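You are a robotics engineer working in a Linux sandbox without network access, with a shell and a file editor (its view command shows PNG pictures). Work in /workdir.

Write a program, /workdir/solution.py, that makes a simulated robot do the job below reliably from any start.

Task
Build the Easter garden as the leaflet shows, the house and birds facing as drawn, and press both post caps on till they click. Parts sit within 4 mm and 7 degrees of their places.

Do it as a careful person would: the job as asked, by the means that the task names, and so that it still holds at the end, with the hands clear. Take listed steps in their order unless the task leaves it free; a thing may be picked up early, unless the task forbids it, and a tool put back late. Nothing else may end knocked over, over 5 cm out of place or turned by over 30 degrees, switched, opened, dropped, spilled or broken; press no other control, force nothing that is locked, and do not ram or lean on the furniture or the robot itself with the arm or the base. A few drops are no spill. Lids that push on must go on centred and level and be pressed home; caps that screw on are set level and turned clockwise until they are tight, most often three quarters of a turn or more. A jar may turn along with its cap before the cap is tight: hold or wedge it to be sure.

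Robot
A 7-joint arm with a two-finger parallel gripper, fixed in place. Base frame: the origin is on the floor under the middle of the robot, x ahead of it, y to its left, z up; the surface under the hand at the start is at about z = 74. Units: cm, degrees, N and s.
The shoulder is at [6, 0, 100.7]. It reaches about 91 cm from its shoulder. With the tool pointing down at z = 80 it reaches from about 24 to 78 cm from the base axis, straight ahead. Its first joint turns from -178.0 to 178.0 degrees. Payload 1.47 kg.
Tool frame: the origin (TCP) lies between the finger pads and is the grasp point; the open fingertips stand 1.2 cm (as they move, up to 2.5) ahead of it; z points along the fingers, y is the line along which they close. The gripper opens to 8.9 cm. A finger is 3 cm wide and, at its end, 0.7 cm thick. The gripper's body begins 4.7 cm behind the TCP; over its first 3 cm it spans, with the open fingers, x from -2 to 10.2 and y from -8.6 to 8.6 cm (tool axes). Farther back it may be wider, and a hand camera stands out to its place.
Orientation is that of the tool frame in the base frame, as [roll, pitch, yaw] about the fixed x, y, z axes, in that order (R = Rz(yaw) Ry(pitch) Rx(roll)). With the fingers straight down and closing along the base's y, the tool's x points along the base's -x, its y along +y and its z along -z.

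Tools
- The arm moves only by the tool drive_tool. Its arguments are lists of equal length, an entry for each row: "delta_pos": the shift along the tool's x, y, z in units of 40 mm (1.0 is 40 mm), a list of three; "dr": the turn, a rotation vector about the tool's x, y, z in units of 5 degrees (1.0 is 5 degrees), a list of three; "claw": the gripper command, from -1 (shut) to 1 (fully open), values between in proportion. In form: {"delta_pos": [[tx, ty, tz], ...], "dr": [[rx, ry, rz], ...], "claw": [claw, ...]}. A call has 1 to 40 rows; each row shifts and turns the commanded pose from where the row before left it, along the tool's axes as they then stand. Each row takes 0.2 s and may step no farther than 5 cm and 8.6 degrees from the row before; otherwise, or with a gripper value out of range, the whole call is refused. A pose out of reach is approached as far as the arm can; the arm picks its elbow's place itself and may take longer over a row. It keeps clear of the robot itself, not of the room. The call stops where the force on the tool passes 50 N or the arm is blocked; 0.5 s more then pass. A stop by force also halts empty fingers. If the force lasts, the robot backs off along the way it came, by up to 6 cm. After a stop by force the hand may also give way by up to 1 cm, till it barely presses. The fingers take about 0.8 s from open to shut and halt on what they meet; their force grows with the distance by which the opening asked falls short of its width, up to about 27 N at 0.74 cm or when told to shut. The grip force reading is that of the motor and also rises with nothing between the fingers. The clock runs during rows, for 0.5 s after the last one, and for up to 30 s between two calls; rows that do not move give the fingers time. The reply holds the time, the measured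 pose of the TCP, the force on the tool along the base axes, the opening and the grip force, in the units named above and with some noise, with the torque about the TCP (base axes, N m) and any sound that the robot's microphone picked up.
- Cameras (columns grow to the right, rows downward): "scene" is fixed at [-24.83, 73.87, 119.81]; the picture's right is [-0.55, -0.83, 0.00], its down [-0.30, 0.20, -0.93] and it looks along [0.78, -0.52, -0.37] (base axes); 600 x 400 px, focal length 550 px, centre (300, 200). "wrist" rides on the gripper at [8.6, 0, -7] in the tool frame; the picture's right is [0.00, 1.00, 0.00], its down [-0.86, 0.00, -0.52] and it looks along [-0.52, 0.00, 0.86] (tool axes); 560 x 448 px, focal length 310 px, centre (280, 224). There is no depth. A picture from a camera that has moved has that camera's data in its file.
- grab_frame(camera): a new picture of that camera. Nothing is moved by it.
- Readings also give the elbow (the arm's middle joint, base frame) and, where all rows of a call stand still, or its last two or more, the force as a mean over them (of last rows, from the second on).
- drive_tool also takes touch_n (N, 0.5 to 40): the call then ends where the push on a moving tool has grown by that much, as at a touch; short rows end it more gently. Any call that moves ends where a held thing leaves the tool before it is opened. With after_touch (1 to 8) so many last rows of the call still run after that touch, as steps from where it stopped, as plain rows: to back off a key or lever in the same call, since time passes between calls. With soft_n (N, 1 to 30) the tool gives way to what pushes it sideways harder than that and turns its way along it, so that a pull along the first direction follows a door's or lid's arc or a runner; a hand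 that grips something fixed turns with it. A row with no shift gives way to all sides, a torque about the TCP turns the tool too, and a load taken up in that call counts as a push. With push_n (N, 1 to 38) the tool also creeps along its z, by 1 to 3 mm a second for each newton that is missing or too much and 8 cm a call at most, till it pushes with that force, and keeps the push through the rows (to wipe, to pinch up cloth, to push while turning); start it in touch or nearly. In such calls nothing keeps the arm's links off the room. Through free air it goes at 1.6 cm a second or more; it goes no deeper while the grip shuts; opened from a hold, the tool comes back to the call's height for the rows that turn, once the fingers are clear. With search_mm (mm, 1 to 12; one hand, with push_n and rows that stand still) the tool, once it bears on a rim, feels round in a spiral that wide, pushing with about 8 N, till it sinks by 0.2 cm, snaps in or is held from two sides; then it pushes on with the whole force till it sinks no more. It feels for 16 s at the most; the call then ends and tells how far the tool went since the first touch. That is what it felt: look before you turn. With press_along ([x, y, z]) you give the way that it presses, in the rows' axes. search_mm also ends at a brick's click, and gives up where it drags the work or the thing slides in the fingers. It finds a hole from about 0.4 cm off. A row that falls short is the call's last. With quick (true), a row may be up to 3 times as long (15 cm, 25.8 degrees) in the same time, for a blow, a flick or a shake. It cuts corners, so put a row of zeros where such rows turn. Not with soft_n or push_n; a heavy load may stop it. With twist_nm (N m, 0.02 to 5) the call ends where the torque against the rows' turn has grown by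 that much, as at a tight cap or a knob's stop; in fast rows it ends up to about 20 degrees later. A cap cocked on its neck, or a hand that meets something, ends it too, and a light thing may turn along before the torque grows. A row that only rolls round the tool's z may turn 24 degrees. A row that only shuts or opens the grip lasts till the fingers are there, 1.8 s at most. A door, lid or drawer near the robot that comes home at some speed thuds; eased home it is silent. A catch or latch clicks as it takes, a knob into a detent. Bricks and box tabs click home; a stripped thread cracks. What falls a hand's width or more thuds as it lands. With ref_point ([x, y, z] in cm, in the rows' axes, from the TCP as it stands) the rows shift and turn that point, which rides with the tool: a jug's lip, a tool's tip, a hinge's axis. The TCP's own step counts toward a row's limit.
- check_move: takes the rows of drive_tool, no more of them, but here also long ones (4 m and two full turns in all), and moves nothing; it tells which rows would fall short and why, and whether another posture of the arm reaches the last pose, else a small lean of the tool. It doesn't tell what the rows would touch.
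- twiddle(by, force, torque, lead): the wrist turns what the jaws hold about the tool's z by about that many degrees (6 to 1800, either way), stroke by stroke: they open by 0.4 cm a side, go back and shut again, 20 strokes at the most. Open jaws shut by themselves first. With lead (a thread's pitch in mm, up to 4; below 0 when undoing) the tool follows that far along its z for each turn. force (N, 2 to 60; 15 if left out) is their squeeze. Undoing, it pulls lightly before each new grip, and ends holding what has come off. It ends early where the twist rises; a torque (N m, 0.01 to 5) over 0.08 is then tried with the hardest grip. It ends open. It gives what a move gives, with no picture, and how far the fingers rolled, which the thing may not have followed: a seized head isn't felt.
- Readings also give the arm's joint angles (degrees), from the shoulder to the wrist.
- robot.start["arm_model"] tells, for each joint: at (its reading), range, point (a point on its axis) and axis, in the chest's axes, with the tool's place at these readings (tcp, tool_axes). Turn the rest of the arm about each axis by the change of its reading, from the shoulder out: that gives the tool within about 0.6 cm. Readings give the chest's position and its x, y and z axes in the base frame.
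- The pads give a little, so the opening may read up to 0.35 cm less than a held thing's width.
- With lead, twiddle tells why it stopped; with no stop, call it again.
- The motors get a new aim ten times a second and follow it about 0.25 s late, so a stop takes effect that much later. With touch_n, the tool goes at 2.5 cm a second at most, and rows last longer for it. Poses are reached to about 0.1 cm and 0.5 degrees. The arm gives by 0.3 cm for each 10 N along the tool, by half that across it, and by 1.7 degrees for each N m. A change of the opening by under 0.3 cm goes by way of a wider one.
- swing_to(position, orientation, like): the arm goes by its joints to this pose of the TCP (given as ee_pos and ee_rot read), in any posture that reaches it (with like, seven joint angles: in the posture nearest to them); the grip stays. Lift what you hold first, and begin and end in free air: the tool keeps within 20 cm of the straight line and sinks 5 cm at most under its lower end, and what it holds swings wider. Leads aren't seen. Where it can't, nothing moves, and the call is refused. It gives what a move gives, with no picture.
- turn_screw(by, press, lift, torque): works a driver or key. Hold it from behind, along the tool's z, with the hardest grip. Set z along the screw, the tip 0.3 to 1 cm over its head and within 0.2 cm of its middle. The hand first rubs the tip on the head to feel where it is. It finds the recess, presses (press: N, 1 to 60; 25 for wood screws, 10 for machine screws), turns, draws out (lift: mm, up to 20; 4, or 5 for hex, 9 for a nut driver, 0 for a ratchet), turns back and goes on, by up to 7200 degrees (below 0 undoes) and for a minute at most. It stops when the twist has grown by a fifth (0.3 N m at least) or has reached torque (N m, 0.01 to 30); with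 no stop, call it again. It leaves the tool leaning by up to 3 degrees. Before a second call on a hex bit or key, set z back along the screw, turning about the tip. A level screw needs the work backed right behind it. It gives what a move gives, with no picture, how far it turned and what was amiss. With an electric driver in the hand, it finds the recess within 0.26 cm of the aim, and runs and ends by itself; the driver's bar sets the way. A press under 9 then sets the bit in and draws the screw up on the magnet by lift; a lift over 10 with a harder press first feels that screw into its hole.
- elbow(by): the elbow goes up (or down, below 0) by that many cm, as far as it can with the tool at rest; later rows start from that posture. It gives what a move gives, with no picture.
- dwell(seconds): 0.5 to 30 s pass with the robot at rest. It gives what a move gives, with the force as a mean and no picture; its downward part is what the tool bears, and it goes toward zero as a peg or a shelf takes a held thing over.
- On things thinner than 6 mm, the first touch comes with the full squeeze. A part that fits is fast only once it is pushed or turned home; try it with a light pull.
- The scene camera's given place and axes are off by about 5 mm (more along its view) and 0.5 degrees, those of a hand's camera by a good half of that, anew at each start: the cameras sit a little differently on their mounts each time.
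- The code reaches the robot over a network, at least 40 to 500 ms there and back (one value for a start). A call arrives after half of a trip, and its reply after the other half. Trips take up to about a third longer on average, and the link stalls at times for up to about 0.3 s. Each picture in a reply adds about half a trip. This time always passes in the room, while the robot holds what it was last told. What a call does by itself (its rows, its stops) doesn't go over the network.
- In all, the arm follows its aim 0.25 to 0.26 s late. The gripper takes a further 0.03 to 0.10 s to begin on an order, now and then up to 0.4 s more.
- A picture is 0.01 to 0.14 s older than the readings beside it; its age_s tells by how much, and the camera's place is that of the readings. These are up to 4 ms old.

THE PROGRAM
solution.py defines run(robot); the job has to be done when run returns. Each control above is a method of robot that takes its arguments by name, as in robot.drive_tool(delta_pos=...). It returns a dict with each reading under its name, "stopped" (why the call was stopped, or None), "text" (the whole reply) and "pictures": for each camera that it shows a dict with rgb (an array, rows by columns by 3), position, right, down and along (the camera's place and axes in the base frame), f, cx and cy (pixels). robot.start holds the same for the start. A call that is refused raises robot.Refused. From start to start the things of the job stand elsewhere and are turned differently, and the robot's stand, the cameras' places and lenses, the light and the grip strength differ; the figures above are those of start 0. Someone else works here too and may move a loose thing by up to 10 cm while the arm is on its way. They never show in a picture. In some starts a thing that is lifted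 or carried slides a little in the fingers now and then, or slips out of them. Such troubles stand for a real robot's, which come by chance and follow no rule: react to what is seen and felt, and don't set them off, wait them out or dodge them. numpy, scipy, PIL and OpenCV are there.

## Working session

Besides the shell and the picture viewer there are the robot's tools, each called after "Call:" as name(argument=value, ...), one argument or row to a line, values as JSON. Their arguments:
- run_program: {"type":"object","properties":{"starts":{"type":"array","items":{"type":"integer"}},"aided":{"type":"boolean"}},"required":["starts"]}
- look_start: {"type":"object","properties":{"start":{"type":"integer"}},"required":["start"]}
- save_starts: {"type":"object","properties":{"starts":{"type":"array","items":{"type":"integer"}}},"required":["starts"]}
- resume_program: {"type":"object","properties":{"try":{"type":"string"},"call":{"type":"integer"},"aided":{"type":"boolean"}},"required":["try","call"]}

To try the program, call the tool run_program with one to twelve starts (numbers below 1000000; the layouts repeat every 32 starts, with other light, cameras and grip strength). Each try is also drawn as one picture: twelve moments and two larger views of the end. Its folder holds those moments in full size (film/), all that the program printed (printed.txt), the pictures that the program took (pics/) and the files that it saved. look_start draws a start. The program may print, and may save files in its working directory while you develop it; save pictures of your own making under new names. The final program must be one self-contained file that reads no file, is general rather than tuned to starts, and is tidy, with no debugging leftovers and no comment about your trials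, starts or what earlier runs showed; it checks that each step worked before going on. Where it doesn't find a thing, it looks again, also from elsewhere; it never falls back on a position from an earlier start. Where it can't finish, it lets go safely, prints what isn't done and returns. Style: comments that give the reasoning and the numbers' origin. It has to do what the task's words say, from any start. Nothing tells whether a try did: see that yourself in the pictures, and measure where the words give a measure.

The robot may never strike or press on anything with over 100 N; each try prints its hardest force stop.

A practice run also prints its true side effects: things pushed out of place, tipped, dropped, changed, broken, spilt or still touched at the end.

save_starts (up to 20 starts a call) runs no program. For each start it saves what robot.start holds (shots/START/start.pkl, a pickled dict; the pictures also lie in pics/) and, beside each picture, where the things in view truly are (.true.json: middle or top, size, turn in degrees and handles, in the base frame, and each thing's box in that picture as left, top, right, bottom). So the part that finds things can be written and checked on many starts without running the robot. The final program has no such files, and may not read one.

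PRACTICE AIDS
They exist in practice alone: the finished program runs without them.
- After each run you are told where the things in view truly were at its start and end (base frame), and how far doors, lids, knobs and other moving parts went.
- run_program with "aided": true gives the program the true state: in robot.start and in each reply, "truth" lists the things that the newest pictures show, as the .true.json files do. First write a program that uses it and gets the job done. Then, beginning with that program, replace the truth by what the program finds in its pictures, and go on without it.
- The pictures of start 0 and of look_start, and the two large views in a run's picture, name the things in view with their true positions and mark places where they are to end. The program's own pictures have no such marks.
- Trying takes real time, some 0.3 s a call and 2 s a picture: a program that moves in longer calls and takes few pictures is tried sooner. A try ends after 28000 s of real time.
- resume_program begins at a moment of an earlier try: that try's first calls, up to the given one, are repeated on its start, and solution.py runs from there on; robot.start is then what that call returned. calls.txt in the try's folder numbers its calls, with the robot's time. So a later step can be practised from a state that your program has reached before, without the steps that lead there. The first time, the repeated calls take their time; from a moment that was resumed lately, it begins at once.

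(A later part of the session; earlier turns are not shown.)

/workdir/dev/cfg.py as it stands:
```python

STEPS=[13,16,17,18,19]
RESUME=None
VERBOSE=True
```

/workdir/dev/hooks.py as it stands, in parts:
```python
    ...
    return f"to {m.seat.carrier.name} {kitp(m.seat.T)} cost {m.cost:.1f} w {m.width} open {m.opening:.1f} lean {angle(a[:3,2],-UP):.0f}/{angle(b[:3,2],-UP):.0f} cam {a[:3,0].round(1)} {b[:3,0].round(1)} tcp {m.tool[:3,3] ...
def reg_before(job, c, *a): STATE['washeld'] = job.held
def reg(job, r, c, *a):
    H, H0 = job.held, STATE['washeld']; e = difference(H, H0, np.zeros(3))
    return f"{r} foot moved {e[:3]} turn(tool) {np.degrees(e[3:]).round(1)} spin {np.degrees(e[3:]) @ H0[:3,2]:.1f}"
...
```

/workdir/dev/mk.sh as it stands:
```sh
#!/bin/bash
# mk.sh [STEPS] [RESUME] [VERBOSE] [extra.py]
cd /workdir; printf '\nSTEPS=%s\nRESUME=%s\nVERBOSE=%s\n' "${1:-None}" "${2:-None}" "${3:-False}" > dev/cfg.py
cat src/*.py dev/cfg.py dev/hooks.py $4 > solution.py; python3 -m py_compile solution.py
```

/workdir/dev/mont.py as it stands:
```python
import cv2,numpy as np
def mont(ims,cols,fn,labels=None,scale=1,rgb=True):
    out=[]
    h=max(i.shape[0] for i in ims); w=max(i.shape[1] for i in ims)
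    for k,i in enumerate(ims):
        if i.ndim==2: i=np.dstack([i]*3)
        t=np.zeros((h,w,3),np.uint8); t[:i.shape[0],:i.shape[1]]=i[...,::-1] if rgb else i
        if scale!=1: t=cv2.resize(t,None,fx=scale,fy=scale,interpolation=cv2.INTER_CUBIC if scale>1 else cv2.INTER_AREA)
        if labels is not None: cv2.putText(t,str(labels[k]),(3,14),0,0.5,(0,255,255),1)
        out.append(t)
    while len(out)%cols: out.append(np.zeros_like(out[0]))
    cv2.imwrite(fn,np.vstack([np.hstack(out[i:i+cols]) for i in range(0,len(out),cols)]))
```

```bash
cd /workdir && cat dev/mock.py dev/t24.py dev/lib.py; ls runs | tail -40
```

```text
"""Kinematic mock with perfect perception."""
from lib import *
STEPS=None; RESUME=None; VERBOSE=False; LOGNAME=os.environ.get('LOGNAME_','/tmp/mock.txt')
exec(compile(open('/workdir/dev/hooks.py').read(),'hooks','exec'))
class Refused(Exception): pass
class Fake:
    Refused=Refused
        st=Un(open(path,'rb')).load(); s.kin,s.q,s.T,s.gap=st['kin'],st['q'],st['aim'],st['asked']; s.width=0; s.start=s.reply(); s.time=0
    def reply(s,stopped=None):
        return {'ee_pos':s.T[:3,3].tolist(),'ee_rot':Rotation.from_matrix(s.T[:3,:3]).as_euler('xyz',degrees=True).tolist(),'joint angles':s.q.tolist(),'force':[0,0,0],'finger_gap':s.gap,'stopped':stopped,'text':''}
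    def swing_to(s,position,orientation,like):
        s.T=pose(position,Rotation.from_euler('xyz',orientation,degrees=True).as_matrix()); s.q=np.array(like); return s.reply()
    def drive_tool(s,delta_pos,dr,claw,**k):
        s.gap=max(s.width,(claw[0]+1)*4.44); Ts=[]; T=s.T
        for d,r in zip(delta_pos,dr): T=T@pose(np.array(d)*4,Rotation.from_rotvec(np.radians(np.array(r)*5)).as_matrix()); Ts.append(T)
        for T in Ts[::-4][::-1]:
            q,ok=s.kin.inverse(T,s.q)
            if not ok[0]: log('!! OUT OF REACH in line', s.q.round()); s.T=s.kin.forward(q)[0][0]; s.q=q[0]; return s.reply()
            s.q,s.T=q[0],T
        return s.reply()
def mockify():
    Arm.look=lambda s:None
    Scout.track=lambda s,c,v:True
    def locate(s,part):
        if part.T is None: raise Setback('unknown')
        v=s.views_of(apply(part.T, part.model.corners), (20, 25, 31), 3, 35, [part])
        if len(v)<2: raise Setback('too few views')
        return v
    Scout.locate=locate
    def last_look(s,part,views): pass
    Fitter.last_look=last_look; Fitter.regard=lambda s,c,**k:True
    pk=Fitter.pick
    def pick(s,part,move,views):
        r=s.robot.r; r.width=0; sg=s.arm.set_gap
        def set_gap(g):
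            r.width=move.width if g==0 else 0; sg(g)
        s.arm.set_gap=set_gap
        try: return pk(s,part,move,views)
        finally: del s.arm.set_gap
    Fitter.pick=pick
    def ins(s,seat): s.arm.line(s.over(seat,seat.depth+1.2)); s.arm.line(s.over(seat,0)); s.arm.clicks+=s.part.model is CAP
    Fitter.insert=ins; Fitter.set_down=ins
    lg=Fitter.let_go
    def let_go(s,o,c): s.robot.r.width=0; lg(s,o,c)
    Fitter.let_go=let_go
    def standing(s,part,seat,views): return 0.0
    Fitter.standing=standing
    def click_on(s,cap,c): s.press(cap,25)
    Builder.click_on=click_on
def start(path,steps=None):
    global STEPS; STEPS=steps; STATE['mock']=True
    return load_job(Spy(Fake(path)),path)
import sys,os
os.environ['LOGNAME_']=f'/tmp/mock_{sys.argv[1]}.txt'
exec(open('mock.py').read())
mockify(); hook_all()
s=sys.argv[1]; path=(glob.glob(f'../runs/013_start{s}/state00.pkl')+glob.glob(f'../runs/014_start{s}/state0022.pkl'))[0]
job=start(path,eval(sys.argv[2]) if len(sys.argv)>2 else None); t=time.time()
import io,contextlib
buf=io.StringIO()
with contextlib.redirect_stdout(buf): ok=job.build()
print(s,ok,'calls',STATE['calls'],f'cpu {time.time()-t:.0f}','moves',[x.moves for x in job.steps],'|',buf.getvalue().replace('\n',' ')[:200])
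import glob,os,pickle,time,sys,json
_src=os.path.join(os.path.dirname(os.path.abspath(__file__)),'..','src')
for _f in sorted(glob.glob(_src+'/*.py')): exec(compile(open(_f).read(),_f,'exec'))
from mont import mont
np.set_printoptions(precision=3,suppress=True,linewidth=200)
def overlay(things,v,S=2,at=None,half=None,gamma=.75,col=(0,255,255),others=()):
    if at is None: M=np.array([[S,0,(S-1)/2],[0,S,(S-1)/2]]); size=tuple((v.size*S).astype(int))
    else: c=v.pixels(at); M=np.array([[S,0,half*S-S*c[0]],[0,S,half*S-S*c[1]]]); size=(int(2*half*S),)*2
    im=cv2.warpAffine(v.rgb,M,size,flags=cv2.INTER_CUBIC); im=(255*(im/255.)**gamma).astype(np.uint8)
    for m,T in things:
        p,n=outline(m,T,v,others)
        for q in v.pixels(apply(T,p))@M[:,:2].T+M[:,2]: cv2.circle(im,tuple(np.round(q).astype(int)),1 if S>2 else 0,col,-1)
    return im
def views_of(run,mount=None):
    mount=np.eye(4) if mount is None else mount; L=pickle.load(open(f'/workdir/runs/{run}/log.pkl','rb'))
    out=[]
    for l in L:
        v=View(l['pic'],mount,l['T'],l['gap']) if l['cam']=='wrist' else View(l['pic'],np.eye(4)); v.tag=l.get('tag'); v.truth=l.get('truth'); v.cam=l['cam']; out.append(v)
    return out
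def yaw(T): return np.degrees(np.arctan2(T[1,0],T[0,0]))
def cal_views(run):
    K,m=pickle.load(open(f'/workdir/runs/{run}/cal.pkl','rb')); return K,views_of(run,m)
def topview(vs,K,z=0,S=8,U=(-58,58),W=(-16,52),grid=10):
    u,w=np.meshgrid(np.arange(U[0],U[1],1/S),np.arange(W[1],W[0],-1/S)); X=apply(K,np.stack([u,w,u*0+z],-1)); best=np.full(u.shape,1e9); im=np.zeros(u.shape+(3,),np.uint8)
    for v in vs:
        p=v.pixels(X); d=np.linalg.norm((X-v.T[:3,3])[...,:2],axis=-1)/(v.T[2,3]-74); ok=v.shows(p,1)&(d<best); best[ok]=d[ok]
        im[ok]=cv2.remap(v.rgb,p.astype(np.float32),None,cv2.INTER_LINEAR)[ok]
    for k in range(-60,60,grid):
        if U[0]<k<U[1]: im[::5,int((k-U[0])*S)]=255; cv2.putText(im,str(k),(int((k-U[0])*S),im.shape[0]-3),0,.4,(255,255,0))
        if W[0]<k<W[1]: im[int((W[1]-k)*S),::5]=255; cv2.putText(im,str(k),(2,int((W[1]-k)*S)),0,.4,(255,255,0))
    return im
def shape_fit(fn,par,free,items,dof=(),reaches=(5,3,2,1.5),sig=.5):
    """items: list of [T,views]; fits shared shape parameters and each item's pose"""
    par=dict(par); par0=dict(par); E=np.eye(6)[list(dof)]; nd=len(dof)
    def pts(raw,key):
        k,i,j,t=key; P=[np.asarray(r[0],float) for r in raw]; off=np.cumsum([0]+[len(p) for p in P]); P=np.vstack(P); return P[off[k]+i]*(1-t)[:,None]+P[off[k]+j]*t[:,None]
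    for reach in reaches:
        m=Model(*fn(**par)); own=np.concatenate([[k]*len(s.ends) for k,s in enumerate(m.solids)]); ends=np.vstack([s.ends for s in m.solids]); D=[]
        for n,(T,vs) in enumerate(items):
            for mt in match(m,T,vs,reach):
                a,d=m.edges[:,0],m.edges[:,1]-m.edges[:,0]; t=((mt[1][:,None]-a)*d).sum(-1)/(d*d).sum(-1); e=np.linalg.norm(a+np.clip(t,0,1)[...,None]*d-mt[1][:,None],axis=-1).argmin(1)
                D.append((n,mt,(own[e],ends[e,0],ends[e,1],t[np.arange(len(e)),e])))
        def un(x): return {**par,**dict(zip(free,x))},[nudged(T,x[len(free)+n*nd:len(free)+n*nd+nd]@E if nd else np.zeros(6),T[:3,3]) for n,(T,_) in enumerate(items)]
        def res(x):
            p,Ts=un(x); raw=fn(**p)
            return np.concatenate([misses(Ts[n],mt[0],pts(raw,key),mt[2],mt[3])*mt[4] for n,mt,key in D]+[[(p[k]-par0[k])/sig for k in free]])
        s=least_squares(res,np.r_[[par[k] for k in free],np.zeros(nd*len(items))],loss='cauchy',f_scale=max(.3,reach/5),max_nfev=12)
        par,Ts=un(s.x)
        for it,T in zip(items,Ts): it[0]=T
    print(fn.__name__,'med',np.median(np.abs(s.fun)).round(2),{k:round(float(par[k]),3) for k in free}); return par
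import inspect
def defaults(fn): return {k:p.default for k,p in inspect.signature(fn).parameters.items()}
def labels(v,things,step=1):
    yy,xx=np.mgrid[:448:step,:560:step]; rays=v.rays(np.c_[xx.ravel(),yy.ravel()]); best=np.full(len(rays),np.inf); lab=np.full(len(rays),'',object)
    for m,T in things:
        d,k=cast(m.solids,apply(inv(T),v.T[:3,3]),rays@T[:3,:3]); w=d<best; best[w]=d[w]; lab[w]=m.paints[k[w]]
    return lab.reshape(xx.shape)
def truth_of(s):
    out={}
    for f in glob.glob(f'/workdir/shots/{s%32}/pics/*.true.json'):
        for t in json.load(open(f))['things']: out[(t['name'],*t['centre'])]=t
    return list(out.values())
TNAMES={'hen house':HOUSE,'hen house roof':ROOF,'wooden hen':HEN,'peg chick':CHICK,'garden egg':EGG,'post cap':CAP,'fence picket':PICKET,'fence post':POST,'fence rail':RAIL}
def vs_truth(m,T,truth):
    c=apply(T,m.middle); cand=[t for t in truth if TNAMES.get(t['name'])is m or ('tulip' in t['name'] and m in TULIPS.values())]
    cand=[t for t in cand if np.linalg.norm(t['centre']-c)<4]
    tilt=angle(T[:3,2],UP)
    if not cand: return f'tilt {tilt:.0f}'
    t=min(cand,key=lambda t:np.linalg.norm(t['centre']-c)); per=360/len(m.symmetries)
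    y=yaw(T)+90*(m is CHICK) if not m.round else np.degrees(np.arctan2(T[1,2],T[0,2]))+90
    if m.round: per=360
    return f"d {np.round(c-t['centre'],2)} tilt {tilt:.0f}/{t['tilt']} dyaw {(y-t['yaw']+per/2)%per-per/2:.1f}"
ALL = [MAT, HOLDERS, PLATE, LEAFLET, POST, PICKET, RAIL, CAP, HOUSE, ROOF, HEN, CHICK, EGG, *TULIPS.values()]
def runpath(run):
    r,_,s=str(run).partition('s'); return glob.glob(f'/workdir/runs/{int(r):03d}_start{s or "*"}')[0]
def shots(run):
    L=pickle.load(open(runpath(run)+'/pics.pkl','rb')); F=sorted((f for f in glob.glob(runpath(run)+'/pics/*.png') if '/000_' not in f),key=lambda f:int(os.path.basename(f).split('_')[0]))
    J=[np.array(json.load(open(f[:-3]+'json'))['position']) for f in F]
    for p in L: p['file']=F[int(np.argmin([np.abs(j-p['pic']['position']).sum() for j in J]))]
    return {p['call']:p for p in L}
def shot(run,call,P=None,off=0):
    """view, world, held part (or None), record"""
    p=(P or shots(run))[call]; f=p['file']
    pic=dict(p['pic'],rgb=cv2.imread(f)[...,::-1]); v=View(pic,p['mount'].copy(),p['T'],p['gap']) if p['cam']=='wrist' else View(pic,np.eye(4))
    s=p['snap']
    if s is None: return v,None,None,p
    W=World.__new__(World); th=[Thing(n,ALL[k],T) for n,k,T,c in s['things']]; W.mat,W.holders,W.plate,W.leaflet=th[:4]; W.parts=th[4:]; W.tint=s['tint']
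    for t,(n,k,T,c) in zip(th,s['things']): t.carrier={'plate':W.plate,'holders':W.holders,None:None}[c]
    W.ground=W.relief(W.leaflet,*W.parts); p['held']=s['held']
    return v,W,(None if s['part'] is None else W.parts[s['part']]),p
004_start1
005_start22
005_start4
006_start4
007_start22
008_start0
008_start10
008_start11
008_start2
008_start3
008_start5
008_start6
008_start7
008_start8
008_start9
009_start10
010_start10
011_start10
012_start10
013_start0
013_start1
013_start11
013_start12
013_start2
013_start3
013_start4
013_start5
013_start6
013_start7
013_start8
013_start9
014_start10
014_start2
```

```bash
cd /workdir && dev/mk.sh None None False && ls -la solution.py && nproc
```

```text
-rw-r--r-- 1 agent agent 117574 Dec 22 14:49 solution.py
2
```

Call:
run_program(
  starts=[4,7],
)

```text
start 4: the program ran to its end; ended at 69 s after 37 calls; force stops 0; side effects: eg post is still touched; picture: runs/015_start4/film.png
truly, at the start (base frame, cm): fence picket middle [57.0, 13.5, 78.6], turned -90.0 degrees; fence picket middle [57.0, 8.5, 78.6], turned -90.0 degrees; fence picket middle [57.0, 3.5, 78.6], turned -90.0 degrees; fence picket middle [50.0, 13.5, 78.6], turned -90.0 degrees; fence picket middle [50.0, 8.5, 78.6], turned -90.0 degrees; fence picket middle [50.0, 3.5, 78.6], turned -90.0 degrees; fence post middle [42.5, 11.0, 78.0], turned -90.0 degrees; fence post middle [42.5, 4.5, 78.0], turned -90.0 degrees; fence rail middle [36.0, -17.0, 75.8], turned -90.0 degrees; hen house middle [29.3, -30.9, 78.0], turned -37.0 degrees; hen house roof middle [32.6, -49.4, 76.0], turned -146.0 degrees; wooden tulip middle [53.2, -45.8, 75.3], turned 21.0 degrees; wooden tulip middle [63.7, -48.4, 74.7], turned 167.0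 degrees; wooden tulip middle [46.5, -44.0, 75.3], turned 22.0 degrees; wooden hen middle [48.4, -56.6, 77.1], turned -2.0 degrees; peg chick middle [66.0, -41.5, 76.7], turned 42.0 degrees
truly, at the end (base frame, cm): fence picket middle [57.0, 13.5, 78.6], turned -90.0 degrees; fence picket middle [57.0, 8.5, 78.6], turned -90.0 degrees; fence picket middle [57.0, 3.5, 78.6], turned -90.0 degrees; fence picket middle [50.0, 13.5, 78.6], turned -90.0 degrees; fence picket middle [50.0, 8.5, 78.6], turned -90.0 degrees; fence picket middle [50.0, 3.5, 78.6], turned -90.0 degrees; fence post middle [42.5, 11.0, 78.0], turned -90.0 degrees; fence post middle [56.7, -5.0, 81.0], turned -90.0 degrees; fence rail middle [36.0, -17.0, 75.8], turned -90.0 degrees; hen house middle [29.3, -30.9, 78.0], turned -37.0 degrees; hen house roof middle [32.6, -49.4, 76.0], turned -146.0 degrees; wooden tulip middle [53.2, -45.8, 75.3], turned 21.0 degrees; wooden tulip middle [63.7, -48.4, 74.7], turned 167.0 degrees; wooden hen middle [48.4, -56.6, 77.1], turned -2.0 degrees; peg chick middle [66.0, -41.5, 76.7], turned 42.0 degrees; peg chick middle [60.8, -53.3, 77.3], turned 92.0 degrees
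ine 1942, in advance
    seat = self.place(*planned)
  File "solution.py", line 1634, in place
    (self.insert if move.seat.depth else self.set_down)(move.seat)
    ~~~~~~~~~~~~~~~~~~~~~~~~~~~~~~~~~~~~~~~~~~~~~~~~~~~^^^^^^^^^^^
  File "solution.py", line 2105, in g
    try: r = f(self, *a, **k)
             ~^^^^^^^^^^^^^^^
  File "solution.py", line 1668, in insert
    self.regard(seat.carrier, felt=breadth > 1)
    ~~~~~~~~~~~^^^^^^^^^^^^^^^^^^^^^^^^^^^^^^^^
  File "solution.py", line 2102, in g
    t = before(self, *a, **k)
TypeError: reg_before() got an unexpected keyword argument 'felt'

start 7: the program ran to its end; ended at 71 s after 37 calls; force stops 0; side effects: eg post is still touched; picture: runs/015_start7/film.png
truly, at the start (base frame, cm): fence picket middle [27.2, 60.5, 78.6], turned -45.0 degrees; fence picket middle [30.8, 56.9, 78.6], turned -45.0 degrees; fence picket middle [34.3, 53.4, 78.6], turned -45.0 degrees; fence picket middle [22.3, 55.5, 78.6], turned -45.0 degrees; fence picket middle [25.8, 52.0, 78.6], turned -45.0 degrees; fence picket middle [29.3, 48.4, 78.6], turned -45.0 degrees; fence post middle [18.7, 48.4, 78.0], turned -45.0 degrees; fence post middle [23.3, 43.8, 78.0], turned -45.0 degrees; fence rail middle [33.9, 24.0, 75.8], turned -45.0 degrees; hen house middle [47.9, 10.8, 78.0], turned -168.0 degrees; hen house roof middle [63.0, -0.6, 76.0], turned -109.0 degrees; wooden tulip middle [56.5, 3.6, 75.3], turned -19.0 degrees; wooden tulip middle [48.1, -3.9, 74.7], turned 81.0 degrees; wooden tulip middle [77.3, 25.4, 74.7], turned -115.0 degrees; wooden hen middle [81.4, 14.6, 77.1], turned -97.0 degrees; peg chick middle [78.1, 8.0, 76.7], turned -114.0 degrees
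truly, at the end (base frame, cm): fence picket middle [27.2, 60.5, 78.6], turned -45.0 degrees; fence picket middle [30.8, 56.9, 78.6], turned -45.0 degrees; fence picket middle [34.3, 53.4, 78.6], turned -45.0 degrees; fence picket middle [22.3, 55.5, 78.6], turned -45.0 degrees; fence picket middle [25.8, 52.0, 78.6], turned -45.0 degrees; fence picket middle [29.3, 48.4, 78.6], turned -45.0 degrees; fence post middle [18.7, 48.4, 78.0], turned -45.0 degrees; fence post middle [40.0, 47.1, 81.0], turned -45.0 degrees; fence rail middle [33.9, 24.0, 75.8], turned -45.0 degrees; hen house middle [47.9, 10.8, 78.0], turned -168.0 degrees; hen house roof middle [63.0, -0.6, 76.0], turned -109.0 degrees; wooden tulip middle [56.5, 3.6, 75.3], turned -19.0 degrees; wooden tulip middle [48.1, -3.9, 74.7], turned 81.0 degrees; wooden tulip middle [77.3, 25.4, 74.7], turned -115.0 degrees; wooden hen middle [81.4, 14.6, 77.1], turned -97.0 degrees; peg chick middle [78.1, 8.0, 76.7], turned -114.0 degrees
ine 1942, in advance
    seat = self.place(*planned)
  File "solution.py", line 1634, in place
    (self.insert if move.seat.depth else self.set_down)(move.seat)
    ~~~~~~~~~~~~~~~~~~~~~~~~~~~~~~~~~~~~~~~~~~~~~~~~~~~^^^^^^^^^^^
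  File "solution.py", line 2105, in g
    try: r = f(self, *a, **k)
             ~^^^^^^^^^^^^^^^
  File "solution.py", line 1668, in insert
    self.regard(seat.carrier, felt=breadth > 1)
    ~~~~~~~~~~~^^^^^^^^^^^^^^^^^^^^^^^^^^^^^^^^
  File "solution.py", line 2102, in g
    t = before(self, *a, **k)
TypeError: reg_before() got an unexpected keyword argument 'felt'
```

```bash
cd /workdir && sed -i 's/def reg_before(job, c, \*a):/def reg_before(job, c, *a, **k):/; s/def reg(job, r, c, \*a):/def reg(job, r, c, *a, **k):/' dev/hooks.py && dev/mk.sh None None False
```

```text
(no output)
```

Call:
run_program(
  starts=[4,7],
)

```text
start 4: the program ran to its end; ended at 548 s after 283 calls; force stops 0; side effects: none; picture: runs/016_start4/film.png
truly, at the start (base frame, cm): fence picket middle [57.0, 13.5, 78.6], turned -90.0 degrees; fence picket middle [57.0, 8.5, 78.6], turned -90.0 degrees; fence picket middle [57.0, 3.5, 78.6], turned -90.0 degrees; fence picket middle [50.0, 13.5, 78.6], turned -90.0 degrees; fence picket middle [50.0, 8.5, 78.6], turned -90.0 degrees; fence picket middle [50.0, 3.5, 78.6], turned -90.0 degrees; fence post middle [42.5, 11.0, 78.0], turned -90.0 degrees; fence post middle [42.5, 4.5, 78.0], turned -90.0 degrees; fence rail middle [36.0, -17.0, 75.8], turned -90.0 degrees; hen house middle [29.3, -30.9, 78.0], turned -37.0 degrees; hen house roof middle [32.6, -49.4, 76.0], turned -146.0 degrees; wooden tulip middle [53.2, -45.8, 75.3], turned 21.0 degrees; wooden tulip middle [63.7, -48.4, 74.7], turned 167.0 degrees; wooden tulip middle [46.5, -44.0, 75.3], turned 22.0 degrees; wooden hen middle [48.4, -56.6, 77.1], turned -2.0 degrees; peg chick middle [66.0, -41.5, 76.7], turned 42.0 degrees
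truly, at the end (base frame, cm): fence picket middle [57.0, 13.5, 78.6], turned -90.0 degrees; fence picket middle [57.0, 8.5, 78.6], turned -90.0 degrees; fence picket middle [60.7, -3.2, 74.8], turned 8.0 degrees; fence picket middle [56.7, -15.4, 79.3], turned 90.0 degrees; fence picket middle [56.7, -12.0, 79.3], turned 90.0 degrees; fence picket middle [56.7, -8.6, 79.3], turned 90.0 degrees; fence post middle [56.6, -29.1, 78.7], turned -90.0 degrees; fence post middle [56.7, -5.1, 78.7], turned -90.0 degrees; fence rail middle [36.0, -17.0, 75.8], turned -90.0 degrees; hen house middle [29.3, -30.9, 78.0], turned -37.0 degrees; hen house roof middle [32.6, -49.4, 76.0], turned -146.0 degrees; wooden tulip middle [53.2, -45.8, 75.3], turned 21.0 degrees; wooden tulip middle [63.7, -48.4, 74.7], turned 167.0 degrees; wooden tulip middle [46.5, -44.0, 75.3], turned 22.0 degrees; wooden hen middle [48.4, -56.6, 77.1], turned -2.0 degrees; peg chick middle [66.0, -41.5, 76.7], turned 42.0 degrees
The picket: the arm stopped: the held thing left the tool; the commanded pose is now the measured one.
While setting it down: it slipped out of the fingers.
The picket: the hand can't get at it.
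The picket: the hand can't get at it.
The picket: the hand can't get at it.
The picket: the hand can't get at it.
The picket: the hand can't get at it.
The picket: the hand can't get at it.
The picket: the hand can't get at it.
The picket: the hand can't get at it.
The picket: the hand can't get at it.
Not done: picket, picket, picket, rail, cap, cap, house, roof, red tulip, pink tulip, purple tulip, hen, chick, chick, egg.

start 7: the program ran to its end; ended at 1142 s after 688 calls; force stops 0; side effects: none; picture: runs/016_start7/film.png
truly, at the start (base frame, cm): fence picket middle [27.2, 60.5, 78.6], turned -45.0 degrees; fence picket middle [30.8, 56.9, 78.6], turned -45.0 degrees; fence picket middle [34.3, 53.4, 78.6], turned -45.0 degrees; fence picket middle [22.3, 55.5, 78.6], turned -45.0 degrees; fence picket middle [25.8, 52.0, 78.6], turned -45.0 degrees; fence picket middle [29.3, 48.4, 78.6], turned -45.0 degrees; fence post middle [18.7, 48.4, 78.0], turned -45.0 degrees; fence post middle [23.3, 43.8, 78.0], turned -45.0 degrees; fence rail middle [33.9, 24.0, 75.8], turned -45.0 degrees; hen house middle [47.9, 10.8, 78.0], turned -168.0 degrees; hen house roof middle [63.0, -0.6, 76.0], turned -109.0 degrees; wooden tulip middle [56.5, 3.6, 75.3], turned -19.0 degrees; wooden tulip middle [48.1, -3.9, 74.7], turned 81.0 degrees; wooden tulip middle [77.3, 25.4, 74.7], turned -115.0 degrees; wooden hen middle [81.4, 14.6, 77.1], turned -97.0 degrees; peg chick middle [78.1, 8.0, 76.7], turned -114.0 degrees
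truly, at the end (base frame, cm): fence picket middle [54.6, 32.6, 79.3], turned 135.0 degrees; fence picket middle [52.2, 35.0, 79.3], turned 135.0 degrees; fence picket middle [49.8, 37.4, 79.3], turned 135.0 degrees; fence picket middle [47.3, 39.8, 79.3], turned 135.0 degrees; fence picket middle [44.9, 42.2, 79.3], turned -45.0 degrees; fence picket middle [42.5, 44.6, 79.3], turned -45.0 degrees; fence post middle [57.0, 30.2, 78.7], turned -45.0 degrees; fence post middle [40.1, 47.1, 78.7], turned -45.0 degrees; fence rail middle [48.6, 38.6, 80.6], turned -45.0 degrees; hen house middle [38.2, 41.3, 78.9], turned -45.0 degrees; hen house roof middle [38.2, 41.3, 82.6], turned -45.0 degrees; wooden tulip middle [48.8, 32.1, 79.0], turned -158.0 degrees; wooden tulip middle [51.1, 29.8, 79.0], turned 113.0 degrees; wooden tulip middle [53.5, 27.5, 79.0], turned -158.0 degrees; wooden hen middle [44.3, 35.2, 78.6], turned -45.0 degrees; peg chick middle [43.6, 28.9, 78.2], turned -45.0 degrees
The garden is built, and both caps have clicked.
```

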